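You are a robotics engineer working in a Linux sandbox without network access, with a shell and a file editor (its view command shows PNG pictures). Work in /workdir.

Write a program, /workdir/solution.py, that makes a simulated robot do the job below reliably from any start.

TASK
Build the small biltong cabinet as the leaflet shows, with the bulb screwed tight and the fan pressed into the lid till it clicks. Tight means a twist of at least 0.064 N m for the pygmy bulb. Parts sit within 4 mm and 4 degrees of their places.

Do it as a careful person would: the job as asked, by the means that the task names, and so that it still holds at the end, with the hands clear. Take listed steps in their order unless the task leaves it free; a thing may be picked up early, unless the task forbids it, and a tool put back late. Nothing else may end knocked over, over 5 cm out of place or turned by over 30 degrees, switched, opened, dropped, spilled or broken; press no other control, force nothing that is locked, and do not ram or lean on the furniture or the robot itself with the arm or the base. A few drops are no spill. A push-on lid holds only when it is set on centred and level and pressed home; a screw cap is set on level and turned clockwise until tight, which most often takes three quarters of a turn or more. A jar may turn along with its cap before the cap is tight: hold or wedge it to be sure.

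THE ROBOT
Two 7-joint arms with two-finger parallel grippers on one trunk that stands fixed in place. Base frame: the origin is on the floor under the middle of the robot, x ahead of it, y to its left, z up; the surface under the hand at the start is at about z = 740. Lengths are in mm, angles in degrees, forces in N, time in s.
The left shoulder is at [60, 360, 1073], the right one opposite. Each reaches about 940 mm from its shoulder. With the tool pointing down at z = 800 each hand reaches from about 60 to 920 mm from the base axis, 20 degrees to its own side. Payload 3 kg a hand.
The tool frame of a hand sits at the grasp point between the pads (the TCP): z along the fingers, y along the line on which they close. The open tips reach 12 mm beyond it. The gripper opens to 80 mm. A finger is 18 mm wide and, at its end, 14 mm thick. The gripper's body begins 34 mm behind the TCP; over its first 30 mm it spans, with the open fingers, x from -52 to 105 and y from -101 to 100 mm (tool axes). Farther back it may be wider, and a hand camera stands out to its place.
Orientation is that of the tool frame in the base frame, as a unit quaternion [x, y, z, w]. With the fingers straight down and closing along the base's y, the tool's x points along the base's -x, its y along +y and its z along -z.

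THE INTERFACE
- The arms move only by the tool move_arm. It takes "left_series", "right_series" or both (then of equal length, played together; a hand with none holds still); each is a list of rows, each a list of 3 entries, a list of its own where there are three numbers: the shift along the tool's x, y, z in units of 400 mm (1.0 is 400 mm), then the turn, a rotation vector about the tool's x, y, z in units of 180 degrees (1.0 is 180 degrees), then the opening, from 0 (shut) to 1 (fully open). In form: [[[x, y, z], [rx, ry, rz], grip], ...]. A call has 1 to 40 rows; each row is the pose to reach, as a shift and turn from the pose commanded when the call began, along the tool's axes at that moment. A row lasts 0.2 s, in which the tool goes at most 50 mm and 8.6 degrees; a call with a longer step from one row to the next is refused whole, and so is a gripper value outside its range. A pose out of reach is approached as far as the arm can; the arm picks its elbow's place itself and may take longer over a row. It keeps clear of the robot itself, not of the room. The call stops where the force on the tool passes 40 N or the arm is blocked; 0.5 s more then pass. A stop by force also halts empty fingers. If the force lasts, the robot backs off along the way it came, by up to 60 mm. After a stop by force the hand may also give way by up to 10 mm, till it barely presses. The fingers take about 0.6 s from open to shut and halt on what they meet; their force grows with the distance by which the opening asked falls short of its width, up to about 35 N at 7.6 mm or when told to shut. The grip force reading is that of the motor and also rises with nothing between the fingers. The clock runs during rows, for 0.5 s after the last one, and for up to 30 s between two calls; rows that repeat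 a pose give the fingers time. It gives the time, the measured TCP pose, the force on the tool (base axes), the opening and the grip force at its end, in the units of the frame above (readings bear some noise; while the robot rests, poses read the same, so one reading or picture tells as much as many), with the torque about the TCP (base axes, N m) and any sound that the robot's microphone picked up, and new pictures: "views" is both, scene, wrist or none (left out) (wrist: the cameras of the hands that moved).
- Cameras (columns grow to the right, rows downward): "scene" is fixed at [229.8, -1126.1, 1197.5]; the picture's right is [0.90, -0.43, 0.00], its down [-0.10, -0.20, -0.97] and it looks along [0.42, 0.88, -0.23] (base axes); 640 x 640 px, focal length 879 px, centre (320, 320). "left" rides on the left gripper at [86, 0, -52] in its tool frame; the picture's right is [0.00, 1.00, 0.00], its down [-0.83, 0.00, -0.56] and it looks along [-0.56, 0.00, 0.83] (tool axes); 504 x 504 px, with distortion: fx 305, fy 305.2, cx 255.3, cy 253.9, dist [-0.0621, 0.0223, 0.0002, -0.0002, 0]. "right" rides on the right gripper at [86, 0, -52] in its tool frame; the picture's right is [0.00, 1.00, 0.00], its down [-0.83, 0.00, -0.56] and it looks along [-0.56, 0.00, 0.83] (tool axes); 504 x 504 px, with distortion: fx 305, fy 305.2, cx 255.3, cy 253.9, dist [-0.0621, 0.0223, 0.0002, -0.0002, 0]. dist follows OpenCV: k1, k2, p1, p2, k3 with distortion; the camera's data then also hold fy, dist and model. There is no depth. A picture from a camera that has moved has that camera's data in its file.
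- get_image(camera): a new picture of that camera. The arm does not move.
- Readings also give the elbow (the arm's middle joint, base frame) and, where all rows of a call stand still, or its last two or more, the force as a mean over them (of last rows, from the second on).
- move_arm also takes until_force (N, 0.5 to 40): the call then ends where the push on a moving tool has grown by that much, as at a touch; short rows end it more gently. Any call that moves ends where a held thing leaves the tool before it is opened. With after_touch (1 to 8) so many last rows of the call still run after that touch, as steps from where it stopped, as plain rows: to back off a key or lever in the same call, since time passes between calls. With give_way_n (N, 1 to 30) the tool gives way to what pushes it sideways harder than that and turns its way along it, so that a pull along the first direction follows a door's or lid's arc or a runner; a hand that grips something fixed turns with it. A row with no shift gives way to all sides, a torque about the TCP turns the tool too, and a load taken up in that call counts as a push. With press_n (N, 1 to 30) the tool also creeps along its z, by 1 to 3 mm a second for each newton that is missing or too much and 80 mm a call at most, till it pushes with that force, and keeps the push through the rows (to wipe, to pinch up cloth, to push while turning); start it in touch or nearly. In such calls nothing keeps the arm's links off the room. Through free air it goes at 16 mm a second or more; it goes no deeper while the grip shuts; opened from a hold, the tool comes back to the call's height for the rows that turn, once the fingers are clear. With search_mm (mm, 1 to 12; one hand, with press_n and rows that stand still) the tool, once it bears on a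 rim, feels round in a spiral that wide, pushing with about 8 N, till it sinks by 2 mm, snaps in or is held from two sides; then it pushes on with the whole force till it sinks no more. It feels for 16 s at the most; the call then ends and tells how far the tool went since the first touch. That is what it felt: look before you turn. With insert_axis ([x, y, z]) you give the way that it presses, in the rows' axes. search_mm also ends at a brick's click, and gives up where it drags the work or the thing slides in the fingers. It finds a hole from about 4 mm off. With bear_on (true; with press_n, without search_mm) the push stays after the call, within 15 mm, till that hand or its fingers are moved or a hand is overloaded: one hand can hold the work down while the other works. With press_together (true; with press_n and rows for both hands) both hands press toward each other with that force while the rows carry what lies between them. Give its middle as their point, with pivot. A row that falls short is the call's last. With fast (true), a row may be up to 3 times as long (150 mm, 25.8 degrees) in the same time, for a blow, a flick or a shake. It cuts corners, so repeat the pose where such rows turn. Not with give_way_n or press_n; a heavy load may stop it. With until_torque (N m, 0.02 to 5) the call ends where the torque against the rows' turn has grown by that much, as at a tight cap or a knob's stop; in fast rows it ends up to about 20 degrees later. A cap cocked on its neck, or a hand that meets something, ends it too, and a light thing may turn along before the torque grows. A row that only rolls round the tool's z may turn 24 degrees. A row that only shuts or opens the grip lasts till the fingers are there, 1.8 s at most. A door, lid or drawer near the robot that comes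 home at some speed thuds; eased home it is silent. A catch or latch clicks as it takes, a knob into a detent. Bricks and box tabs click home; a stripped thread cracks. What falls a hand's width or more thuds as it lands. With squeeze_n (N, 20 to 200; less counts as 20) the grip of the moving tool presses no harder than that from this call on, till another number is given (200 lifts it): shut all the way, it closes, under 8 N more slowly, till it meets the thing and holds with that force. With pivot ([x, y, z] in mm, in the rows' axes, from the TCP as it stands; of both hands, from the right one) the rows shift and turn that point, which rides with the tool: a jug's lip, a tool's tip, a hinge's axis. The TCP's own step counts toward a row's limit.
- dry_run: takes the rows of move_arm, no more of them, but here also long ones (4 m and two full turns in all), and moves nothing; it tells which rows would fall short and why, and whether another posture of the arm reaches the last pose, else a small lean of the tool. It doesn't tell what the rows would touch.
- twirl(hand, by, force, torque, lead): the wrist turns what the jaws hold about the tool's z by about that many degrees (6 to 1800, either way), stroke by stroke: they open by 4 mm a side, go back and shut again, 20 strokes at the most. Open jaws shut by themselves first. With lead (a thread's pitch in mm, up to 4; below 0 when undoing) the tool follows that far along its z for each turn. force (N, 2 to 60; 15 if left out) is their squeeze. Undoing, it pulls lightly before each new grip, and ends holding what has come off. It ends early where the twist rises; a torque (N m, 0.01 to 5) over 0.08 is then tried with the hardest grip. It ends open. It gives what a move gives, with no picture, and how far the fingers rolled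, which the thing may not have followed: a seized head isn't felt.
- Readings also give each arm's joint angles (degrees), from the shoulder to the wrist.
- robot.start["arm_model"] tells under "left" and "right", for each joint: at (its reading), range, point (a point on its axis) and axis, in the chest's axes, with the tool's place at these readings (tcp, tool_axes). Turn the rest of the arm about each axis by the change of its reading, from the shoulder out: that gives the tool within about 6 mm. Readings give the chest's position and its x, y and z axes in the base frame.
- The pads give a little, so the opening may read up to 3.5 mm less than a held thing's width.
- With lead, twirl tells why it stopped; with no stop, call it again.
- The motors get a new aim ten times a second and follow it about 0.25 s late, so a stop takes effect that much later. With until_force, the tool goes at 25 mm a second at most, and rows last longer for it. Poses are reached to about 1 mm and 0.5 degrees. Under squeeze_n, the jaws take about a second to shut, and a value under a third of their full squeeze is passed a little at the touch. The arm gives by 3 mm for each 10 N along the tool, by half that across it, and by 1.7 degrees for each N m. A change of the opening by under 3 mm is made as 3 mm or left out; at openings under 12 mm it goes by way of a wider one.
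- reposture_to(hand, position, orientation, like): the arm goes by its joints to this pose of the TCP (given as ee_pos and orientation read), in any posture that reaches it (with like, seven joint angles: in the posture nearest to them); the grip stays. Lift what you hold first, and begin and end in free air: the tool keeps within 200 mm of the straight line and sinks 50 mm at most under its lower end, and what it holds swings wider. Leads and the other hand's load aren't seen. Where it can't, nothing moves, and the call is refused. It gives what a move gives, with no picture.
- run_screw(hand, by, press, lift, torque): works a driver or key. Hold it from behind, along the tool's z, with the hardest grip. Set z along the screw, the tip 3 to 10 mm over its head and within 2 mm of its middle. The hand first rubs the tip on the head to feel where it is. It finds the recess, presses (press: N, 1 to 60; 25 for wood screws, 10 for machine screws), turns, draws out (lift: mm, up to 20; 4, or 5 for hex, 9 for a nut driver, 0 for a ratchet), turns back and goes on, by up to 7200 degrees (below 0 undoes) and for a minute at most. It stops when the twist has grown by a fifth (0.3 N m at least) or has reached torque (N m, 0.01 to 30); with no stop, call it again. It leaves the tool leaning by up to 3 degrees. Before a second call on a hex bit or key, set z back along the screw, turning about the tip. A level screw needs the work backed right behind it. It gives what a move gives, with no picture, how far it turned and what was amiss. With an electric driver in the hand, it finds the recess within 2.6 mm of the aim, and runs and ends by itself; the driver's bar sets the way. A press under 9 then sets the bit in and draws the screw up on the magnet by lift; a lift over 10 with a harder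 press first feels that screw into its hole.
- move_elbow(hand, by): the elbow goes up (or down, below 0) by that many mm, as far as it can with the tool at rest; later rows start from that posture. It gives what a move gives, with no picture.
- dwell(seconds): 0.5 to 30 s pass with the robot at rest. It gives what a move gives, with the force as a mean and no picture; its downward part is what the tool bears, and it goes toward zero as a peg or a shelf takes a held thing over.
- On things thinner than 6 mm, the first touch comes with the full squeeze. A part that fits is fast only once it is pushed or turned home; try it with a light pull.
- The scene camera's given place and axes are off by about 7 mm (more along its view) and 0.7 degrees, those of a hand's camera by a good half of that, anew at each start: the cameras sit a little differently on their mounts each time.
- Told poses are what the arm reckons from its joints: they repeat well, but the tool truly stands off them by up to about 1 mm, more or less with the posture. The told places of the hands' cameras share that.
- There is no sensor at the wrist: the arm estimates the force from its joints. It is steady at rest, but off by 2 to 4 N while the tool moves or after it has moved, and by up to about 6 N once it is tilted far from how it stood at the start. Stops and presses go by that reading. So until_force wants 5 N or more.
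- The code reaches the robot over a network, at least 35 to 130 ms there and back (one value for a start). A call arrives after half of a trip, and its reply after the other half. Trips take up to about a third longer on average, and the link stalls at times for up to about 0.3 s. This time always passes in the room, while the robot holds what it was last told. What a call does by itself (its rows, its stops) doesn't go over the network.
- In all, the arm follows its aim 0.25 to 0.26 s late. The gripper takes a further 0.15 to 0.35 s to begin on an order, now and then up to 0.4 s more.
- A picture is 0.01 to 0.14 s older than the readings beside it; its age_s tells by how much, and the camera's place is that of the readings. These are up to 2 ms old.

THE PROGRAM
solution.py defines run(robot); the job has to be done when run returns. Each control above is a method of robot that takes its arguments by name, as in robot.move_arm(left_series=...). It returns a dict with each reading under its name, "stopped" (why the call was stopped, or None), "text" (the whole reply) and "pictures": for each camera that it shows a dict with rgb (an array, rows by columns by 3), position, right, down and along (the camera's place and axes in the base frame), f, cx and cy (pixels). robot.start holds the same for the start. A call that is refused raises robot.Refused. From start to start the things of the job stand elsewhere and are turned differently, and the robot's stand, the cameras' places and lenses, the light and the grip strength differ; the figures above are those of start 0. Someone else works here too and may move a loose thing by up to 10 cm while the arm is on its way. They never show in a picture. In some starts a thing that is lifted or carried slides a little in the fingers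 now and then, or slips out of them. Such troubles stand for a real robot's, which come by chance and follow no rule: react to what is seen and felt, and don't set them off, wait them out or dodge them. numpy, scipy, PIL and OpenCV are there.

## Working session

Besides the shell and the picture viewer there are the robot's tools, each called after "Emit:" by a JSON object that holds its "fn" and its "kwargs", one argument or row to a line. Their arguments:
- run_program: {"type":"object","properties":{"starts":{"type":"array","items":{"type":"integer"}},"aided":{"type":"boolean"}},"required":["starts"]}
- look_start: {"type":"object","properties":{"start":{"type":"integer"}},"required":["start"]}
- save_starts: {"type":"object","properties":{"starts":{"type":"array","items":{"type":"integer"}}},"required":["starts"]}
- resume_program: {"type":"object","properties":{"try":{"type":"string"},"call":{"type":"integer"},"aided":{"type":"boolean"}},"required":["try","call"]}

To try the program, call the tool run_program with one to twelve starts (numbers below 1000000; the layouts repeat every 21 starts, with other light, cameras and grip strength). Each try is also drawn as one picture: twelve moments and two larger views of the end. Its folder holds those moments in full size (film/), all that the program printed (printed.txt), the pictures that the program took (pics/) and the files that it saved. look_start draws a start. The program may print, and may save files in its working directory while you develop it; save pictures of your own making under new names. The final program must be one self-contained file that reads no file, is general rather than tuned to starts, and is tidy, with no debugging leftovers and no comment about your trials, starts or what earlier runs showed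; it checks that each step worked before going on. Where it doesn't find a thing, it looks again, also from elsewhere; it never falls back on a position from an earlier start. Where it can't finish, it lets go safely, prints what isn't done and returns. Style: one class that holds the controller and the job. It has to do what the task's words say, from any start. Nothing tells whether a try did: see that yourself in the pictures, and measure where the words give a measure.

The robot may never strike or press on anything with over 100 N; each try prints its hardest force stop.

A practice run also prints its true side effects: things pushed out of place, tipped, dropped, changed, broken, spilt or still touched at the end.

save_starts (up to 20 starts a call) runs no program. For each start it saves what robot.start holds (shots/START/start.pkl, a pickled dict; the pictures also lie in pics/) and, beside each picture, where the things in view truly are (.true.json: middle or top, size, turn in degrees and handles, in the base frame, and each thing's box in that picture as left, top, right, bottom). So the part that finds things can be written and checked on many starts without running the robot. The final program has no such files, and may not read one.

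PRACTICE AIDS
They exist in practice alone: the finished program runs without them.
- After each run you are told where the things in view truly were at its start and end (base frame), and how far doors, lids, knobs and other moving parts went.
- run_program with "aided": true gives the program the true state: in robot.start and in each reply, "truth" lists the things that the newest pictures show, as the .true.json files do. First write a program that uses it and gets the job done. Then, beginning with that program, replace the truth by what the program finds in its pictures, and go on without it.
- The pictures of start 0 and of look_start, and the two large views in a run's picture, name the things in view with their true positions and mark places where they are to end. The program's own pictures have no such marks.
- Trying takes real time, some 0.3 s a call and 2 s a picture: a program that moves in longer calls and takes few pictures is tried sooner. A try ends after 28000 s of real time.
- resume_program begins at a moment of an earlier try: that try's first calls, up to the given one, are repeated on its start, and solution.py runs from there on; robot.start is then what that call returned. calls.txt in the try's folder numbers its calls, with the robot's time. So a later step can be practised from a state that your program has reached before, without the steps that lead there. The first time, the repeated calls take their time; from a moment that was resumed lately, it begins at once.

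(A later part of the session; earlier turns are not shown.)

```bash
cd /workdir && cat src/1_head.py src/2_parts.py
```

```text
"""Build the small biltong cabinet: base, bulb, shield, posts, panels, rods, lid and fan.

Lengths are in mm and angles in degrees. A pose is a 4 x 4 matrix in the robot's base frame.
A part's own frame has its origin in the middle of its foot and z up; a rod's lies on its axis.
"""
from itertools import groupby, product
from types import SimpleNamespace

import cv2
import numpy as np
from numpy.linalg import inv, norm
from scipy.ndimage import map_coordinates
from scipy.spatial.transform import Rotation

# The robot and its workspace.
TABLE, TABLE_EDGE = 740.0, 510.0
WORKSPACE = ((TABLE_EDGE, 950), (-290, 690))
SHOULDER = {"left": np.array([60, 360, 1073.0]), "right": np.array([60, -360, 1073.0])}
REACH = 712
ROLL_MIDDLE = {"left": -45, "right": 45}
WOUND = 65  # the third joint's angle beyond which the first may run into its limit
FINGERS_DOWN = np.diag([-1.0, 1.0, -1.0, 1.0])
PARKED = {"left": (400, 550, 1050), "right": (420, -400, 1050)}
TRAVEL_HEIGHT = 1025
HOVER = 8

# Both hands reach the site with their fingers straight down; the siding is clear of the finished cabinet.
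SITE = (598, 160)
SIDING = (560, -150)
# Each hand stands a fallen part up at its stage. A panel that lies flat is turned in the clearing, and then drawn to
# where it overhangs the table: its middle, and the way its top points.
STAGE = {"left": (560, 400), "right": (560, -240)}
CLEARING = (560, 450)
OVERHANG = ((545, 500), 160)

# Sweeps of the survey: hand, its place, its heading and pitch. Calibration: distance, heading, pitch, roll.
SWEEPS = [[("left", (700, 550, 1060), 0, -15), ("left", (680, 380, 1060), 0, -10), ("left", (680, 190, 1040), -20, 0),
           ("right", (660, -30, 1025), 20, 0), ("right", (720, -150, 1025), 0, 0)],
          [("left", (720, 420, 1060), 70, 0), ("left", (640, 470, 1060), 30, 0), ("left", (720, 150, 1040), -45, 0),
           ("right", (700, 30, 1050), 45, 0), ("right", (640, -120, 1040), -20, 0)],
          [("left", (520, 480, 1060), 0, 0), ("left", (500, 250, 1060), 0, 0), ("right", (500, -100, 1040), 0, 0)]]
CALIBRATION_VIEWS = [(260, 0, 0, 0), (180, 0, -25, 0), (230, 70, -10, 0), (330, 35, 0, 0), (220, 20, -10, -18),
                     (220, -20, -10, 18), (230, -70, -10, 0)]
EDGE_DIRECTIONS = 16
PLAUSIBLE = 0.28  # how well a picture must bear out a pose that is already known closely
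CORNERS = np.mgrid[-1:2:2, -1:2:2, -1:2:2].reshape(3, -1).T

# The leaflet's steps after the base: the part, its place and its turn in the base's frame.
SOCKETS = [(60, -85), (60, 85), (-60, -85), (-60, 85)]
STEPS = [("bulb", (0, 0, 44.5), 0), ("shield", (0, 0, 34.5), 0), *[("post", (x, y, 10), 0) for x, y in SOCKETS],
         *[("end panel", (0, y, 35), 0) for y in (-85, 85)], *[("clear panel", (x, 0, 35), 90) for x in (-60, 60)],
         *[("rod", (x, 0, 188), 90) for x in (31, 0, -31)], ("lid", (0, 0, 197), 0), ("fan", (0, 0, 214), 0)]

# size: half length, half width, bottom and top. symmetry: the turn that leaves it the same, 0 if round.
# tint: a disc in log(R/G), log(G/B), measured against the table. rest: its height as it is laid out.
# sure: how well a picture must bear it out.
WOOD, RED = (0.14, 0.30, 0.27), (0.55, 0.4, 0.5)
LOOKS = {
    "base": dict(size=(81, 106, 0, 34.5), symmetry=180, tint=WOOD, rest=0, sure=0.56),
    "lid": dict(size=(81, 106, 0, 15.5), symmetry=180, tint=WOOD, rest=0, sure=0.62),
    "post": dict(size=(10, 10, 0, 195), symmetry=90, tint=RED, rest=6, sure=0.45),
    "end panel": dict(size=(55, 2, 0, 168), symmetry=180, tint=WOOD, rest=8, sure=0.43),
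    "clear panel": dict(size=(80, 2, 0, 168), symmetry=180, tint=(-0.4, -0.1, 0.36), rest=8, sure=0.4),
    "rod": dict(size=(100, 6, -6, 6), symmetry=180, tint=(0.3, 0.45, 0.33), rest=24, sure=0.7),
    "fan": dict(size=(23, 23, 0, 32), symmetry=0, tint=(-0.55, -0.65, 0.6), rest=0, sure=0.5),
    "shield": dict(size=(28, 28, 0, 69), symmetry=0, tint=(-0.05, -0.1, 0.4), rest=0, sure=0.62),
    "bulb": dict(size=(13.3, 13.3, 0, 55), symmetry=0, tint=(-0.06, -0.08, 0.34), rest=4, sure=0.55),
    "post top": dict(size=(10, 10, 0, 195), symmetry=90, tint=RED, rest=10, sure=0.4),
    "frame": dict(size=(70, 95, 0, 205), symmetry=180, tint=RED, rest=0, sure=0.4),
}
RACKS = {"post": (23, 23, -6, 26), "end panel": (45, 12, -8, 40), "clear panel": (45, 12, -8, 40),
         "rod": (70, 18, -24, 4), "bulb": (18, 18, -4, 14)}
BOSSES = {"base": (14, 14, 34.5, 57), "lid": (21, 21, 15.5, 32)}

# grip: the grasp point's offset towards the camera, its height, and the steps in which the hand may turn round it.
# jaws: their width on it and around it, and their squeeze. heading: the hand's best one, against its arm.
# lean: the tool axis about which the hand may lean to reach it, and how far.
# play: how far it may shift along and turn about the heading, the jaws' line and the vertical in the fingers.
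# overlook: the offset from its seat, outwards and up, at which the camera sees both. rim: the height at which it
# would be caught if it missed. stop: the height at which it comes to rest. tolerance: how well it is lined up.
HANDLING = {
    "base": dict(hands=("left", "right"), grip=(0, 57, 10), jaws=(27.5, 60, 200), heading=0, lean=(1, 48),
                 play=(4, 2, 4, 1, 2, 15)),
    "bulb": dict(hands=("right",), grip=(0, 42, 10), jaws=(26.5, 48, 20), heading=0, lean=(1, 0),
                 play=(1, 0.7, 2, 0, 2, 0), overlook=(0, 110), rim=12, stop=7.5, tolerance=0.7),
    "shield": dict(hands=("right", "left"), grip=(0, 63, 10), jaws=(56.2, 80, 20), heading=180, lean=(1, 48),
                   play=(2, 1, 2, 0, 2, 0), overlook=(0, 100), rim=5.5, stop=0, tolerance=0.8),
    "post": dict(hands=("left",), grip=(0, 172.5, 90), jaws=(20.2, 44, 200), heading=0, lean=(0, 0),
                 play=(2, 0.8, 2, 0.6, 1.5, 0.8), overlook=(0, 55), rim=24.5, stop=0, tolerance=0.4),
    "end panel": dict(hands=("left",), grip=(15.5, 145.5, 180), jaws=(4, 28, 200), heading=0, lean=(0, 7),
                      play=(3, 0.5, 2, 0.2, 1, 0.3), overlook=(30, 182), rim=170, stop=0, tolerance=0.6),
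    "clear panel": dict(hands=("left",), grip=(45, 145.5, 180), jaws=(4, 28, 200), heading=0, lean=(0, 7),
                        play=(3, 0.5, 2, 0.2, 1, 0.3), overlook=(30, 182), rim=170, stop=0, tolerance=0.6),
    "rod": dict(hands=("right",), grip=(20, 2.5, 180), jaws=(10.8, 18, 200), heading=0, lean=(1, 0),
                play=(3, 0.6, 2, 0, 2, 0.6), overlook=(0, 120), rim=21, stop=0, tolerance=0.9),
    "lid": dict(hands=("right",), grip=(0, 31.5, 10), jaws=(53.2, 80, 200), heading=180, lean=(1, 48),
                play=(2, 1, 2, 0.6, 1.5, 8), overlook=(0, 35), rim=8, stop=0, tolerance=1.0),
    "fan": dict(hands=("right",), grip=(0, 29, 10), jaws=(44.8, 66, 200), heading=0, lean=(1, 36),
                play=(2, 0.8, 2, 0, 2, 0), overlook=(0, 110), rim=15, stop=1.2, tolerance=0.6),
}


class CabinetBuilder:
    """Finds the parts with the hand cameras, and puts them together with both arms."""

    def __init__(self, robot):
        self.robot = robot
        self.random = np.random.default_rng(0)
        self.parts = self.describe_parts()
        self.tool, self.width, self.joints, self.sounds = {}, {}, {}, ""
        self.read(robot.start)
        self.first_posture = dict(self.joints)
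        self.opening = {hand: min(width, 80) for hand, width in self.width.items()}
        self.mounts = {hand: [inv(self.tool[hand]) @ self.camera_pose(robot.start["pictures"][hand])]
                       for hand in SHOULDER}
        self.mount_error = {hand: np.eye(4) for hand in SHOULDER}
        self.grey = {}
        self.loose = []  # (part, pose) of what is known to lie about
        self.built = []  # (part, place in the cabinet)
        self.racks = []  # (rack, pose)
        self.lost = {}  # for a kind of part, where one that has gone astray was last
        self.load = None
        self.cabinet = None

    # ------------------------------------------------------------------ geometry

    @staticmethod
    def frame(shift=(0, 0, 0), turn=(0, 0, 0)):
        """A pose, or a stack of poses, from shifts and rotation vectors."""
        turn = np.asarray(turn, float)
        pose = np.tile(np.eye(4), turn.shape[:-1] + (1, 1))
        pose[..., :3, :3] = Rotation.from_rotvec(turn, degrees=True).as_matrix()
        pose[..., :3, 3] = shift
        return pose

    @staticmethod
    def turn_of(pose):
        return Rotation.from_matrix(pose[:3, :3]).as_rotvec(degrees=True)

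    @staticmethod
    def yaw_of(pose):
        return np.degrees(np.arctan2(pose[1, 0], pose[0, 0]))

    @staticmethod
    def apply(pose, points):
        return np.asarray(points, float) @ pose[:3, :3].T + pose[:3, 3]

    @staticmethod
    def unit(vectors):
        return vectors / np.maximum(norm(vectors, axis=-1, keepdims=True), 1e-9)

    @staticmethod
    def box(low, high):
        """A box, as the map that takes the cube from -1 to 1 onto it."""
        low, high = np.array(low, float), np.array(high, float)
        box = np.diag([*(high - low) / 2, 1.0])
        box[:3, 3] = (high + low) / 2
        return box

    def outside(self, box, points):
        """How far points lie from a box; below zero inside it."""
        excess = (np.abs(self.apply(inv(box), points)) - 1) * norm(box[:3, :3], axis=0)
        return norm(np.maximum(excess, 0), axis=-1) + np.minimum(excess.max(-1), 0)

    def raised(self, pose, height):
        return self.frame((0, 0, height)) @ pose

    @staticmethod
    def is_upright(pose):
        return pose[2, 2] > np.cos(np.radians(25))

    @staticmethod
    def wrapped(angle, period=360):
        return (angle + period / 2) % period - period / 2

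    def centre(self, part, pose):
        return self.apply(pose, part.box[:3, 3])

    def turned(self, part, turn):
        """The move that turns a part about its middle, in its own frame."""
        return self.frame(part.box[:3, 3], turn) @ self.frame(-part.box[:3, 3])

    # ------------------------------------------------------------------ the parts' shapes
    # A shape is a list of samples (point, surface normal, direction into the face).
    # Samples of a round skin have no such direction: they count where they lie on the silhouette.

    def face(self, corners, normal=(0, 0, 1)):
        """The border of a flat face, counter-clockwise about its normal; clockwise for a hole."""
        corners, samples = np.array(corners, float), []
        for start, end in zip(corners, np.roll(corners, -1, 0)):
            length, along = norm(end - start), self.unit(end - start)
            trim = min(1.5, length / 4)
            for step in np.linspace(trim, length - trim, int(np.clip(length / 4, 5, 30))):
                samples.append([start + step * along, normal, np.cross(normal, along)])
        return np.array(samples)

    def rectangle(self, x, y, half_x, half_y, z):
        return [(x + a * half_x, y + b * half_y, z) for a, b in ((-1, -1), (1, -1), (1, 1), (-1, 1))]

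    def prism(self, section, height):
        """Both ends and the outer side faces of an upright prism."""
        section = np.array(section, float)
        low, high = (np.c_[section, np.full(len(section), z)] for z in (0, height))
        faces = [self.face(high), self.face(low[::-1], (0, 0, -1))]
        for i in range(len(section)):
            normal = self.unit(np.cross(low[i] - low[i - 1], (0, 0, 1)))
            if (low @ normal).max() < low[i] @ normal + 0.1:
                faces.append(self.face([low[i - 1], low[i], high[i], high[i - 1]], normal))
        return np.concatenate(faces)

    @staticmethod
    def revolve(rings, count):
        """Turn samples that lie in the x-z plane about the z axis."""
        turns = Rotation.from_euler("z", np.arange(count) * 360 / count, degrees=True).as_matrix()
        return np.einsum("tij,rsj->rtsi", turns, np.array(rings, float)).reshape(-1, 3, 3)

    def circle(self, radius, z):
        return self.revolve([[(radius, 0, z), (0, 0, 1), (-1, 0, 0)]], max(32, int(2.4 * radius)))

    def rims(self, radius, height):
        """Where a cylinder's wall ends."""
        return self.revolve([[(radius, 0, 0), (1, 0, 0), (0, 0, 1)], [(radius, 0, height), (1, 0, 0), (0, 0, -1)]], 48)

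    def skin(self, profile):
        """A surface of revolution from its (radius, height) corners, bottom to top."""
        profile, rings, previous = np.array(profile, float), [], None
        for start, end in zip(profile, profile[1:]):
            slope = np.arctan2(start[0] - end[0], end[1] - start[1])
            places = [(start, a) for a in np.arange(previous, slope, 0.2)] if previous is not None else []
            count = max(2, int(norm(end - start) / 4))
            places += [(start + (end - start) * (k + 0.5) / count, slope) for k in range(count)]
            rings += [[(r, 0, z), (np.cos(a), 0, np.sin(a)), (0, 0, 0)] for (r, z), a in places]
            previous = slope
        return self.revolve(rings, 72)

    def moved(self, pose, shape):
        shape = shape @ pose[:3, :3].T
        shape[:, 0] += pose[:3, 3]
        return shape

    def shape_at(self, part, pose):
        return self.moved(pose, part.shape if self.is_upright(pose) else part.tipped_shape)

    def describe_shapes(self):
        """What shows of each part when it stands, and when it is tipped."""
        corner = np.array([(10, -2.5), (4, -2.5), (4, 2.5), (10, 2.5), (10, 10)])
        grooved = np.concatenate([corner @ self.frame(turn=(0, 0, 90 * k))[:2, :2].T for k in range(4)])
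        post_top = self.face(np.c_[grooved, np.full(len(grooved), 195)])
        notch = ((8.7, 168), (7, 164.5), (7, 147), (-7, 147), (-7, 164.5), (-8.7, 168))
        notches = [(x + dx, z) for x in (31, 0, -31) for dx, z in notch]
        stand_up, lay_down = self.frame((0, 2, 0), (90, 0, 0)), self.frame((-100, 0, 0), (0, 90, 0))
        collar = [[(26.5, 0, 32), (-1, 0, 0.1), (1, 0, 0)], [(26.5, 0, 15.5), (1, 0, 0), (0, 0, -1)]]
        shapes = {
            "base": [self.face(self.rectangle(0, 0, 81, 106, 34.5))]
                    + [self.face(self.rectangle(x, y, 10.5, 10.5, 34.5)[::-1]) for x, y in SOCKETS],
            "bulb": [self.skin([(0, 17.5), (7.8, 17.5), (13.25, 26.8), (13.25, 46.7), (5, 55), (0, 55)]),
                     self.circle(5, 55)],
            "shield": [self.circle(28.1, 69)],
            "post": [self.prism(grooved, 195)],
            "post top": [post_top],
            "frame": [self.moved(self.frame((x, y, 10)), post_top) for x, y in SOCKETS],
            "end panel": [self.moved(stand_up, self.prism([(-55, 0), (55, 0), (55, 168), *notches, (-55, 168)], 4))],
            "clear panel": [self.moved(stand_up, self.prism([(-80, 0), (80, 0), (80, 168), (-80, 168)], 4))],
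            "rod": [self.moved(lay_down, self.skin([(0, 0), (6, 0), (6, 200), (0, 200)]))],
            "lid": [self.face(self.rectangle(0, 0, 81, 106, 15.5)), self.revolve(collar, 64)],
            "fan": [self.circle(23, 32), self.skin([(0, 0), (23, 0), (23, 32)])],
        }
        flanks = {"shield": [self.skin([(28.1, 0), (28.1, 69), (0, 77)]), self.rims(28.1, 69)],
                  "fan": [self.rims(23, 32)], "bulb": [self.skin([(0, 0), (6.8, 3), (6.8, 17.5)])]}
        return {name: (np.concatenate(pieces), np.concatenate(pieces + flanks.get(name, [])))
                for name, pieces in shapes.items()}

    def solid(self, half_x, half_y, bottom, top):
        """A box, and points that fill it."""
        low, high = (-half_x, -half_y, bottom), (half_x, half_y, top)
        ticks = [np.linspace(a, b, int((b - a) / 12) + 3) for a, b in zip(low, high)]
        return SimpleNamespace(box=self.box(low, high), bulk=np.stack(np.meshgrid(*ticks), -1).reshape(-1, 3), top=top)

    def describe_parts(self):
        parts, shapes = {}, self.describe_shapes()
        for name, looks in LOOKS.items():
            part = parts[name] = self.solid(*looks["size"])
            vars(part).update(looks, **HANDLING.get(name, {}), name=name)
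            part.shape, part.tipped_shape = shapes[name]
            part.radii = np.sqrt((part.box[:3, :3] ** 2).sum() - np.diag(part.box)[:3] ** 2)
            part.rack = self.solid(*RACKS[name]) if name in RACKS else None
            part.ends = [self.turned(part, (turn, 0, 0)) for turn in (0, 180)[:1 + (name in ("post", "clear panel"))]]
            if name in BOSSES:
                part.bulk = np.r_[part.bulk, self.solid(*BOSSES[name]).bulk]
            if not part.symmetry:
                radius = part.size[0]
                part.bulk[:, :2] *= radius / np.maximum(norm(part.bulk[:, :2], axis=1, keepdims=True), radius)
        return parts

    def pad_borders(self, hand):
        """The edges of the black finger pads that a hand's own camera sees, in the tool frame."""
        y, samples = self.width[hand] / 2 + 9.4, []
        for s in (-1, 1):
            samples += [[(9, s * y, z), (1, 0, 0), (0, -s, 0)] for z in np.linspace(-4, 8.5, 10)]
            samples += [[(9, s * (y - dy), 9.95), (1, 0, 0), (0, 0, -1)] for dy in np.linspace(1, 7, 10)]
            samples += [[(-9, s * (y - dy), -4.95), (0, 0, -1), (1, 0, 0)] for dy in np.linspace(2, 7, 10)]
        return np.array(samples, float)
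```

```bash
cd /workdir && cat src/3_vision.py
```

```text
    # ------------------------------------------------------------------ seeing

    def camera_pose(self, picture):
        axes = np.array([picture["right"], picture["down"], picture["along"]]).T
        return self.frame(picture["position"], self.turn_of(axes))

    def look(self, hand):
        """A new picture. Its camera's place also tells the tool's pose, more finely than the readings."""
        picture = self.robot.get_image(camera=hand)["pictures"][hand]
        camera = self.camera_pose(picture)
        self.mounts[hand].append(inv(self.tool[hand]) @ camera)
        mount = np.mean(self.mounts[hand], axis=0)
        self.tool[hand] = camera @ inv(self.frame(mount[:3, 3], self.turn_of(mount)))
        rgb = picture["rgb"].astype(np.float32)
        view = SimpleNamespace(hand=hand, camera=camera, tool=self.tool[hand], rgb=rgb, size=np.array(rgb.shape[1::-1]),
                               focal=np.array([picture["f"], picture.get("fy", picture["f"])]),
                               centre=np.array([picture["cx"], picture["cy"]]),
                               dist=picture.get("dist", np.zeros(5)), gripper=[], tint=None)
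        logs = np.log(cv2.GaussianBlur(rgb, (0, 0), 1.0) + 4)
        view.chroma = logs[..., :2] - logs[..., 1:]
        if hand not in self.grey:
            self.attune(view)
        view.chroma -= self.grey[hand]
        view.gripper = self.own_boxes(hand)
        return view

    def attune(self, view):
        """Learn a camera's colour cast from the table, and its rough place on its mount from the hand's own pads."""
        spots = np.mgrid[slice(*WORKSPACE[0], 10), slice(*WORKSPACE[1], 10)].reshape(2, -1).T
        pixels = self.project(view, np.c_[spots, np.full(len(spots), TABLE)])
        columns, rows = pixels[self.in_picture(view, pixels)].astype(int).T
        self.grey[view.hand] = np.median(view.chroma[rows, columns], axis=0)
        pads = SimpleNamespace(tipped_shape=self.pad_borders(view.hand), tint=(0, 0, 0.7), symmetry=0, top=0)
        pose, quality = self.fit([view], pads, view.tool, (18, 18, 18, 0, 0, 0))
        if quality > 0.55:
            self.mount_error[view.hand] = self.frame(view.camera[:3, :3].T @ (view.tool - pose)[:3, 3])

    def own_boxes(self, hand):
        """The parts of the gripper that stand in its camera's way."""
        inner = self.width[hand] / 2 - 0.5
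        boxes = [self.box((-60, -110, -120), (36, 110, -33))]
        for side in (-1, 1):
            boxes.append(self.box((-11, side * inner, -12), (11, side * (inner + 18), 13)))
            boxes.append(self.box((-14, side * (inner + 3), -34), (14, side * (inner + 34), -6)))
        return [self.tool[hand] @ box for box in boxes]

    def project(self, view, points):
        seen = self.apply(inv(view.camera @ self.mount_error[view.hand]), points)
        x, y = (seen[..., k] / np.maximum(seen[..., 2], 1.0) for k in (0, 1))
        k1, k2, p1, p2, k3 = view.dist
        r2 = np.minimum(x * x + y * y, 3)
        gain = 1 + r2 * (k1 + r2 * (k2 + r2 * k3))
        bent = (x * gain + 2 * p1 * x * y + p2 * (r2 + 2 * x * x), y * gain + p1 * (r2 + 2 * y * y) + 2 * p2 * x * y)
        return np.stack(bent, -1) * view.focal + view.centre

    @staticmethod
    def in_picture(view, pixels):
        inside = (pixels > 5) & (pixels < view.size - 6)
        return inside[..., 0] & inside[..., 1]

    def outline(self, view, shape, hidden):
        """The samples that show as edges: their points, their inward normals in the picture, their share."""
        eye = (view.camera @ self.mount_error[view.hand])[:3, 3]
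        sight = self.unit(eye - shape[:, 0])
        facing = (sight * shape[:, 1]).sum(1)
        is_round = ~shape[:, 2].any(1)
        beside_grazing_face = np.abs((sight * shape[:, 2]).sum(1) + 0.025) < 0.025
        shows = np.where(is_round, np.abs(facing) < 0.044, (facing > 0.1) & ~beside_grazing_face)
        points, normal, inward = shape[shows].transpose(1, 0, 2)
        is_round = is_round[shows, None]
        tangent = np.cross(normal, np.where(is_round, sight[shows], inward))
        pixels, along, into = self.project(view, [points, points + tangent, points + np.where(is_round, -normal, inward)])
        across = self.unit(along - pixels)[:, ::-1] * (-1, 1)
        across *= np.where((across * (into - pixels)).sum(1) < 0, -1, 1)[:, None]
        free = self.in_picture(view, pixels)
        for box in hidden:
            to_box = inv(box)
            start, ray = self.apply(to_box, eye)[:, None], to_box[:3, :3] @ (points - eye).T + 1e-9
            walls = (-1 - start) / ray, (1 - start) / ray
            free &= np.minimum(*walls).max(0) > np.maximum(*walls).min(0, initial=0.97)
        return points[free], across[free], free.sum() / max(len(free), 1)

    def edge_maps(self, view, part):
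        """For each direction, how surely a pixel lies on an edge that has the part's tint on that side."""
        smooth = cv2.GaussianBlur(view.rgb, (0, 0), 0.9)
        level = smooth.mean(2, keepdims=True) + 25
        gx, gy = (cv2.Sobel(smooth, cv2.CV_32F, a, 1 - a, scale=1 / 8) / level for a in (1, 0))
        xx, yy, xy = ((a * b).sum(2) for a, b in ((gx, gx), (gy, gy), (gx, gy)))
        offset = (view.chroma - np.float32(part.tint[:2])) / part.tint[2]
        tinted = np.exp(-(offset * offset).sum(2) ** 2)
        maps = []
        for angle in np.arange(EDGE_DIRECTIONS) * 2 * np.pi / EDGE_DIRECTIONS:
            c, s = np.float32(np.cos(angle)), np.float32(np.sin(angle))
            across = np.abs(c * c * xx + 2 * c * s * xy + s * s * yy)
            edge = np.maximum(np.sqrt(across) - 1.5 * np.sqrt(np.abs(xx + yy - across)), 0) ** 2
            beside = np.roll(tinted, (-round(2.4 * s), -round(2.4 * c)), (0, 1))
            maps.append(255 * edge / (edge + 0.03 ** 2) * beside)
        return np.rint(maps).astype(np.uint8)

    def layers(self, view, part, slack):
        """Edge maps that forgive a miss of about so many pixels."""
        if view.tint != part.tint:
            view.tint, view.maps = part.tint, {0: self.edge_maps(view, part)}
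        if slack not in view.maps:
            disc = cv2.getStructuringElement(cv2.MORPH_ELLIPSE, (2 * slack - 1,) * 2)
            view.maps[slack] = np.array([cv2.GaussianBlur(cv2.dilate(layer, disc), (0, 0), slack * 0.5)
                                         for layer in view.maps[0]])
        return view.maps[slack]

    def scores(self, view, maps, points, across, moves):
        """How well an outline lies on the edge maps after each of the given moves."""
        pick = np.linspace(0, len(points) - 1, min(len(points), 120)).astype(int)
        layers = np.rint(np.arctan2(across[pick, 1], across[pick, 0]) * EDGE_DIRECTIONS / (2 * np.pi)).astype(int)
        pixels = self.project(view, (moves[:, :3] @ np.c_[points[pick], np.ones(len(pick))].T).transpose(0, 2, 1))
        columns, rows = np.rint(pixels.clip(0, view.size - 1)).astype(int).transpose(2, 0, 1)
        return (maps[layers % EDGE_DIRECTIONS, rows, columns] * self.in_picture(view, pixels)).mean(1) / 255

    def find_edges(self, view, points, across, reach):
        """The strongest change of colour within so many pixels across each sample."""
        steps = np.arange(-reach - 1.5, reach + 1.6, 0.5)
        pixels = self.project(view, points)
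        beside = np.array([-1, 0, 1.0])[:, None, None, None] * (across[:, ::-1] * (-1, 1))[:, None]
        spots = pixels[:, None] + steps[:, None] * across[:, None] + beside
        colour = np.stack([map_coordinates(view.rgb[..., k], [spots[..., 1], spots[..., 0]], order=1, mode="nearest")
                           for k in range(3)], -1).mean(0)
        change = norm(colour[:, 4:] + colour[:, 3:-1] - colour[:, 1:-3] - colour[:, :-4], axis=-1) / 2
        best = change[:, 1:-1].argmax(1) + 1
        before, peak, after = (change[np.arange(len(best)), best + k] for k in (-1, 0, 1))
        shift = steps[best + 2] + 0.25 * (before - after) / np.minimum(before - 2 * peak + after, -1e-6)
        weight = (peak >= np.maximum(before, after)) * peak ** 2 / (peak ** 2 + 12 ** 2)
        return pixels + (shift * (weight > 0))[:, None] * across, weight

    def refine(self, sights, pivot, spread, reaches, start):
        """Robust least squares on edges. A sight is (view, shape, boxes that hide it, whether it may move).

        Six unknowns move the shapes about the pivot and six more the camera on its mount;
        spread tells how far each may plausibly go."""
        prior = np.diag(4 / np.maximum(spread, 1e-3) ** 2)
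        x = np.array(start, float)

        def posed(values):
            move = pivot @ self.frame(values[:3], values[3:6]) @ inv(pivot)
            mount = self.frame(values[6:9], values[9:])
            return [(SimpleNamespace(**{**vars(view), "camera": view.camera @ mount}), move if moves else np.eye(4))
                    for view, _, _, moves in sights]

        def misses(values):
            return np.concatenate([((self.project(view, self.apply(move, points)) - edges) * across).sum(1)
                                   for (view, move), (points, across, edges, _) in zip(posed(values), matches)])

        for reach in reaches:
            matches = []
            for (view, move), (_, shape, hidden, _) in zip(posed(x), sights):
                points, across, _ = self.outline(view, self.moved(move, shape), hidden)
                matches.append((self.apply(inv(move), points), across, *self.find_edges(view, points, across, reach)))
            miss, strength = misses(x), np.concatenate([match[3] for match in matches])
            slopes = np.stack([(misses(x + step) - miss) / 0.01 for step in np.eye(12) * 0.01], 1)
            change = np.zeros(12)
            for scale in np.geomspace(reach, max(0.4, reach / 8), 6):
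                weight = 4 * strength / (1 + ((miss + slopes @ change) / scale) ** 2) ** 2
                change = -np.linalg.solve(slopes.T @ (slopes * weight[:, None]) + prior,
                                          slopes.T @ (weight * miss) + prior @ x)
            x += change
        return x

    def things(self):
        """All parts whose poses are known, but for the one in the hand."""
        return self.loose + [(part, self.cabinet @ place) for part, place in self.built]

    def screens(self, view, part, pose):
        """The boxes that may hide some of a part: the gripper, the other parts, the racks."""
        others = self.things()
        if self.load and self.load.part is not part:
            others.append((self.load.part, self.load_pose()))
        boxes = [at @ other.box for other, at in others if norm(self.centre(other, at) - self.centre(part, pose)) > 15]
        if not self.is_upright(pose):
            boxes += [at @ rack.box for rack, at in self.racks]
        elif part.top > 100:
            boxes.append(self.box((0, -1000, 0), (2000, 1000, TABLE + 45)))
        return view.gripper + boxes

    def outlines(self, views, part, pose):
        """The part's outline in those of the pictures that show some of it."""
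        shape = self.shape_at(part, pose)
        outlines = [(view, *self.outline(view, shape, self.screens(view, part, pose))) for view in views]
        return [outline for outline in outlines if len(outline[1]) >= 12]

    def support(self, outlines, part, slack, moves):
        """How well the pictures bear out an outline after each of the moves (0 to 1)."""
        total = sum(share * self.scores(view, self.layers(view, part, slack), points, across, moves)
                    for view, points, across, share in outlines)
        return total / sum(share for *_, share in outlines) if outlines else np.zeros(len(moves))

    def quality(self, views, part, pose):
        return self.support(self.outlines(views, part, pose), part, 1, np.eye(4)[None])[0]

    def fit(self, views, part, pose, spread, pivot=None, slack=3):
        """The part's pose near a guess, and how well the pictures bear it out.

        spread is how far the guess may be off: shifts along and turns about the pivot's axes."""
        pivot = pose if pivot is None else pivot
        spread, outlines = np.array(spread, float), self.outlines(views, part, pose)
        spread[5] *= part.symmetry > 0 or abs(pivot[:3, 2] @ pose[:3, 2]) < 0.9
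        if not outlines:
            return pose, 0.0
        tries = self.random.uniform(-1, 1, (1500, 6)) * self.random.uniform(0.3, 1.3, (1500, 1)).clip(0, 1)
        for forgiven, steps in ((slack, (0.2, 0.12)), (slack // 3, (0.1, 0.05, 0.03))):
            for step in steps:
                moves = pivot @ self.frame(tries[:, :3] * spread[:3], tries[:, 3:] * spread[3:]) @ inv(pivot)
                merit = self.support(outlines, part, forgiven, moves) - 0.01 * (tries * tries).sum(1)
                best = tries[np.argsort(-merit)[:25]]
                tries = np.r_[best, np.repeat(best, 20, 0) + self.random.normal(0, step, (500, 6))].clip(-1, 1)
        sights = [(view, self.shape_at(part, pose), self.screens(view, part, pose), True) for view, *_ in outlines]
        x = self.refine(sights, pivot, np.r_[spread, np.zeros(6)], (2, 1.5, 1), np.r_[best[0] * spread, np.zeros(6)])
        pose = pivot @ self.frame(x[:3], x[3:6]) @ inv(pivot) @ pose
        return pose, self.quality(views, part, pose)

    def fit_resting(self, view, part, pose, shift, turn):
        """A fit of a part whose height is known from what it rests on. The shift may be a pair: along it and across."""
        pivot = self.frame((*self.centre(part, pose)[:2], pose[2, 3]), (0, 0, self.yaw_of(pose)))
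        found, quality = self.fit([view], part, pose, (*np.broadcast_to(shift, 2), 2, 0, 0, turn), pivot)
        return self.raised(found, pose[2, 3] - found[2, 3]), quality

    def prominence(self, view, part, pose):
        """One if the picture has the part's top and most of its outline in plain sight, else less."""
        share = self.outline(view, self.shape_at(part, pose), self.screens(view, part, pose))[2]
        return min(1, share / 0.5) * self.in_picture(view, self.project(view, self.apply(pose, (0, 0, part.top))))

    def guesses(self, view, part, rest, count, slack=3):
        """Where in the workspace the picture may show the part, resting in the given way: the best few poses."""
        layers = self.layers(view, part, slack)
        size = norm(rest[:2, :3] @ part.box[:3, :3])
        step = slack * (4 / 3 if size > 50 else 1)
        shifts = np.mgrid[-48:48:step, -48:48:step, :1].reshape(3, -1).T
        moves = self.frame(shifts, np.zeros_like(shifts))
        yaws = np.arange(0, max(part.symmetry, 1) if self.is_upright(rest) else 360, min(15, 110 * slack / size))
        hidden = view.gripper + self.screens(view, part, rest)[::-1][:int(part.top > 100 and self.is_upright(rest))]
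        guesses = []
        for tile in np.mgrid[slice(*WORKSPACE[0], 96), slice(*WORKSPACE[1], 96), :1].reshape(3, -1).T + (40, 40, 0):
            seen = self.in_picture(view, self.project(view, tile + shifts + (0, 0, self.apply(rest, part.bulk)[:, 2].max())))
            away = min(norm(tile[:2] - SHOULDER[hand][:2]) for hand in getattr(part, "hands", SHOULDER))
            if seen.mean() < 0.2 or norm(tile[:2] - view.camera[:2, 3]) > 440 or away > 930:
                continue
            for yaw in yaws:
                pose = self.frame(tile, (0, 0, yaw)) @ rest
                points, across, share = self.outline(view, self.shape_at(part, pose), hidden)
                if share < 0.3:
                    continue
                few = slice(None, None, len(points) // 12 + 1)
                likely = moves[np.argsort(-self.scores(view, layers, points[few], across[few], moves) * seen)[:40]]
                merit = self.scores(view, layers, points, across, likely) * min(1, share / 0.6)
                guesses += [(merit[k], likely[k] @ pose) for k in np.argsort(-merit)[:6] if merit[k] > 0.25]
        poses = []
        for _, pose in sorted(guesses, key=lambda guess: -guess[0]):
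            if len(poses) < count and all(norm((pose - other)[:3, 3]) > 8 + size / 5 for other in poses):
                poses.append(pose)
        return poses

    def search(self, view, part, height, count=1):
        """Where the picture shows the part standing at a height: (pose, quality)s, the best first."""
        fits = [self.fit_resting(view, part, pose, 8, 300 / norm(part.size[:2]))
                for pose in self.guesses(view, part, self.frame((0, 0, height)), 3 * count + 1)]
        return sorted([(pose, quality * self.prominence(view, part, pose)) for pose, quality in fits], key=lambda hit: -hit[1])

    def search_fallen(self, views, part):
        """Where the pictures together show a part that may lie or lean anyhow: (pose, quality)s."""
        depths, guesses = self.frame(np.outer(np.arange(-70, 36, 5), (0, 0, 1)), np.zeros((22, 3))), []
        for tilt, view in product((0, 35, 65, 90), views):
            rest = self.frame(turn=(0, tilt, 0) if part.name == "rod" else (tilt, 0, 0))
            bulk = self.apply(rest, part.bulk)
            for pose in self.guesses(view, part, self.frame((*-bulk.mean(0)[:2], TABLE + 10 - bulk[:, 2].min())) @ rest, 12, 6):
                if self.is_vacant(part, pose, -1, 0.3):
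                    sight = self.camera_towards(view, self.centre(part, pose))
                    outlines = self.outlines(views, part, pose)
                    merit = self.support(outlines, part, 9, sight @ depths @ inv(sight)).max()
                    guesses.append((merit * self.coverage(outlines), pose, sight))
        tried, hits = [], []
        for _, pose, sight in sorted(guesses, key=lambda guess: -guess[0]):
            if len(hits) < 24 and sum(norm(other - sight[:3, 3]) < 50 for other in tried) < 6:
                tried.append(sight[:3, 3])
                hits.append(self.fit_free(views, part, self.fit(views, part, pose, (12, 12, 70, 25, 25, 8), sight, 9)[0]))
        return hits

    @staticmethod
    def coverage(outlines):
        """One if at least two pictures show a part well, else less."""
        return min(1, sorted([0, 0] + [share for *_, share in outlines])[-2] / 0.5)

    def camera_towards(self, view, point):
        """A frame at the point whose z runs along the camera's line of sight to it."""
        turn = Rotation.align_vectors([point - view.camera[:3, 3]], [(0, 0, 1)])[0]
        return self.frame(point, turn.as_rotvec(degrees=True))

    def fit_free(self, views, part, pose):
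        """A fit in all six ways."""
        pivot = pose @ self.frame(part.box[:3, 3])
        pose, quality = self.fit(views, part, pose, np.r_[6, 6, 6, np.minimum(25, 400 / part.radii)], pivot)
        return pose, quality * self.coverage(self.outlines(views, part, pose))
```

```bash
cd /workdir && cat src/4_motion.py
```

```text
    # ------------------------------------------------------------------ moving

    def read(self, reply):
        for hand in SHOULDER:
            turn = Rotation.from_quat(reply[hand + "_orientation"]).as_rotvec(degrees=True)
            self.tool[hand] = self.frame(reply[hand + "_ee_pos"], turn)
            self.width[hand], self.joints[hand] = reply[hand + "_gripper_width"], reply[hand + "_joint angles"]
        self.sounds += str(reply.get("heard", ""))
        return reply

    def call(self, control, **arguments):
        """One call to the robot. A load that has left the fingers ends the step."""
        try:
            reply = self.read(getattr(self.robot, control)(**arguments))
        except self.robot.Refused as refusal:
            raise RuntimeError(f"a move was refused: {refusal}") from refusal
        load = self.load
        if load and ("left the tool" in str(reply["stopped"]) or self.width[load.hand] < 0.6 * load.part.jaws[0]):
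            self.lost[load.part.name], self.load = self.load_pose(), None
            self.set_jaws(load.hand, load.part.jaws[1])
            raise RuntimeError(f"the {load.part.name} slipped out of the fingers")
        return reply

    def attitude(self, heading, pitch=0, roll=0):
        """Fingers down with the camera looking along the heading, then leant about the tool's y and x."""
        return (self.frame(turn=(0, 0, heading)) @ FINGERS_DOWN
                @ self.frame(turn=(0, -pitch, 0)) @ self.frame(turn=(roll, 0, 0)))

    @staticmethod
    def bearing(hand, pose):
        x, y, _ = pose[:3, 3] - SHOULDER[hand]
        return np.degrees(np.arctan2(y, x))

    def split(self, hand, pose):
        """A tool pose as position, lean and heading; the heading is counted from the middle of the wrist's range."""
        lean = self.unit(np.cross((0, 0, -1), pose[:3, 2])) * np.degrees(np.arccos(min(1, -pose[2, 2])))
        middle = self.bearing(hand, pose) + ROLL_MIDDLE[hand]
        heading = middle + self.wrapped(self.yaw_of(self.frame(turn=-lean) @ pose @ FINGERS_DOWN) - middle)
        return np.r_[pose[:3, 3], lean[:2], heading]

    def path(self, hand, goal, step, eased=False):
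        """Poses from here to the goal, turning the way round that the wrist allows."""
        start = self.split(hand, self.tool[hand])
        change = self.split(hand, goal) - start
        count = int(max(norm(change[:3]) / step, (norm(change[3:5]) + abs(change[5])) / 8)) + 1
        strides = np.r_[1 / 3, 2 / 3, np.ones(max(count - 2, 0)), 2 / 3, 1 / 3] if eased else np.ones(count)
        states = start + np.outer(np.cumsum(strides) / strides.sum(), change)
        return [self.frame(state[:3], (*state[3:5], 0)) @ self.attitude(state[5]) for state in states]

    def rows(self, hand, poses):
        return {hand + "_series": [[(shift[:3, 3] / 400).tolist(), (self.turn_of(shift) / 180).tolist(), self.opening[hand] / 80]
                                   for shift in inv(self.tool[hand]) @ np.array(poses)]}

    def play(self, hand, poses, **options):
        return self.call("move_arm", **self.rows(hand, poses), **options)

    def move(self, hand, goal, step, **options):
        """Go straight to the goal, in as many calls as it takes. Tells whether the arm was stopped."""
        for _ in range(8):
            poses = self.path(hand, goal, step, eased=not options)
            turning = norm(self.split(hand, goal)[3:] - self.split(hand, self.tool[hand])[3:]) > 140
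            batch = poses[:18 if turning else 40]
            stopped = bool(self.play(hand, batch, **options)["stopped"])
            if stopped or len(batch) == len(poses):
                break
        return stopped

    def go(self, hand, goal, step=40):
        """A move through free air, seen through to its end."""
        for _ in range(3):
            miss = inv(self.tool[hand]) @ goal
            if norm(miss[:3, 3]) < 2.5 and norm(self.turn_of(miss)) < 1.2:
                return
            if self.move(hand, goal, step):
                raise RuntimeError("the hand met something on its way")
        if norm(self.tool[hand][:3, 3] - goal[:3, 3]) > 10:
            raise RuntimeError("the hand doesn't get there")

    def set_jaws(self, hand, opening, **options):
        self.opening[hand] = opening
        self.play(hand, [self.tool[hand]] * 3, **options)

    def overreach(self, hand, pose):
        """How far a tool pose lies beyond the arm's reach; below zero within it."""
        wrist = self.apply(pose, (0, 0, -207)) - SHOULDER[hand]
        along = wrist @ pose[:3, 2]
        return np.hypot(along, norm(wrist - along * pose[:3, 2]) - 88) - REACH

    def in_reach(self, hand, pose):
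        """The pose, drawn towards the shoulder as far as the arm needs."""
        inward = self.frame(2 * self.unit((SHOULDER[hand] - pose[:3, 3]) * (1, 1, 0)))
        for _ in range(200):
            if self.overreach(hand, pose) > 0:
                pose = inward @ pose
        return pose

    def strain(self, hand, pose, heading):
        """How awkward a tool pose is for the arm, given the best heading; infinite if it is out of range."""
        state, beyond = self.split(hand, pose), self.overreach(hand, pose)
        roll = state[5] - self.bearing(hand, pose)
        if beyond > 4 or abs(roll - ROLL_MIDDLE[hand]) > 150:
            return np.inf
        return 0.1 * abs(self.wrapped(roll - heading)) + 0.5 * norm(state[3:5]) + max(0, beyond + 14)

    def body_boxes(self, hand, pose):
        """The room that the gripper's body, its camera and the wrist take, in the frame of the tool at a pose."""
        wrist = pose @ self.frame((0, 0, -207))
        wrist = self.frame(wrist[:3, 3], (0, 0, self.bearing(hand, wrist))) @ self.box((-290, -160, -60), (-20, 85, 60))
        return [self.box((-52, -101, -280), (45, 101, -34)), self.box((45, -45, -280), (105, 45, -34)),
                self.box((-65, -65, -280), (65, 65, -100)), inv(pose) @ wrist]

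    def finger_box(self, opening):
        return self.box((-10, -opening / 2 - 15, -34), (10, opening / 2 + 15, 12))

    def obstacles(self, things):
        """Points that fill these things and line the table's edge."""
        edge = np.linspace((TABLE_EDGE, WORKSPACE[1][0], TABLE), (TABLE_EDGE, WORKSPACE[1][1], TABLE), 100)
        return np.concatenate([edge] + [self.apply(pose, thing.bulk) for thing, pose in things])

    def clearance(self, pose, boxes, points):
        """The least distance from boxes that ride with the tool to the points and to the table."""
        table, gaps = self.box((TABLE_EDGE, -2000, 0), (2000, 2000, TABLE)), []
        for box in pose @ np.array(boxes):
            corners = self.apply(box, CORNERS)
            near = ((points > corners.min(0) - 40) & (points < corners.max(0) + 40)).all(1)
            gaps += [self.outside(table, corners).min(), self.outside(box, points[near]).min(initial=40)]
        return min(gaps)

    def room(self, hand, pose, points, *boxes):
        """The clearance of a hand's body at a pose, and of further boxes that ride with it."""
        return self.clearance(pose, self.body_boxes(hand, pose) + list(boxes), points)

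    def cross(self, hand, goal, floor):
        """Go to the goal in level stretches, no higher over the floor than the things on the way demand."""
        tip = self.load.held @ self.load.part.box if self.holds(hand) else self.finger_box(80)
        points = self.obstacles(self.things() + self.racks)
        poses = [self.raised(pose, -pose[2, 3]) for pose in [self.tool[hand], *self.path(hand, goal, 20)]]
        needs = np.full(len(poses), float(floor))
        for k, pose in enumerate(poses):
            while self.room(hand, self.raised(pose, needs[k]), points, tip) < 20:
                needs[k] += 12
        needs = np.minimum(np.maximum.accumulate(needs), np.maximum.accumulate(needs[::-1])[::-1])
        levels = np.maximum(needs[:-1], needs[1:])
        for level, stretch in groupby(range(len(levels)), levels.__getitem__):
            stretch = list(stretch)
            for pose in (poses[stretch[0]], poses[stretch[-1] + 1]):
                self.go(hand, self.in_reach(hand, self.raised(pose, level)))
        self.go(hand, self.in_reach(hand, goal))

    def holds(self, hand):
        return bool(self.load) and self.load.hand == hand

    def unwind(self, hand):
        """Rise, and take the first posture again if the arm has wound its upper joints against each other."""
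        if abs(self.joints[hand][2]) > WOUND and not self.holds(hand):
            state = self.split(hand, self.tool[hand])
            self.move(hand, self.in_reach(hand, self.frame((*state[:2], PARKED[hand][2] + 30)) @ self.attitude(state[5])), 30)
            self.call("reposture_to", hand=hand, position=list(PARKED[hand]), like=list(self.first_posture[hand]),
                      orientation=Rotation.from_matrix(FINGERS_DOWN[:3, :3]).as_quat().tolist())

    def fly(self, hand, goal):
        """Carry a load low, and an empty hand high. A steep lean is taken up and given up aloft, on the spot."""
        if norm(self.split(hand, self.tool[hand])[3:5]) < 55:
            self.unwind(hand)
        states = np.array([self.split(hand, pose) for pose in (self.tool[hand], goal)])
        floor = states[:, 2].min() if self.holds(hand) else max(TRAVEL_HEIGHT, *states[:, 2])
        for x, y, _, *lean, heading in states:
            if norm(lean) > 55 and norm((states[1] - states[0])[3:5]) > 30:
                floor = TRAVEL_HEIGHT
                self.cross(hand, self.frame((x, y, floor)) @ self.attitude(heading), floor)
        self.cross(hand, goal, floor)

    def park(self, hand):
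        if norm(self.tool[hand][:3, 3] - PARKED[hand]) > 20:
            self.fly(hand, self.frame(PARKED[hand]) @ self.attitude(0))

    def travel(self, hand, goal):
        self.park("left" if hand == "right" else "right")
        self.fly(hand, goal)

    def aimed(self, hand, target, distance, attitude):
        """The tool pose from which the camera looks at the target."""
        return self.in_reach(hand, self.frame(target - self.apply(attitude @ self.mounts[hand][0], (0, 0, distance))) @ attitude)

    def view_from(self, hand, target, distance, turn):
        """A picture of the target from one side, and from further off where the hand has no room."""
        attitude = self.attitude(self.bearing(hand, self.frame(target)) + turn)
        points = self.obstacles(self.things())
        while self.room(hand, self.aimed(hand, target, distance, attitude), points, self.finger_box(80)) < 30:
            distance += 15
        self.travel(hand, self.aimed(hand, target, distance, attitude))
        return self.look(hand)

    def can_follow(self, hand, poses):
        """Whether the arm, as it reckons itself, gets through these poses from where it is."""
        return "every row is in reach" in self.robot.dry_run(**self.rows(hand, poses))["text"]
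```

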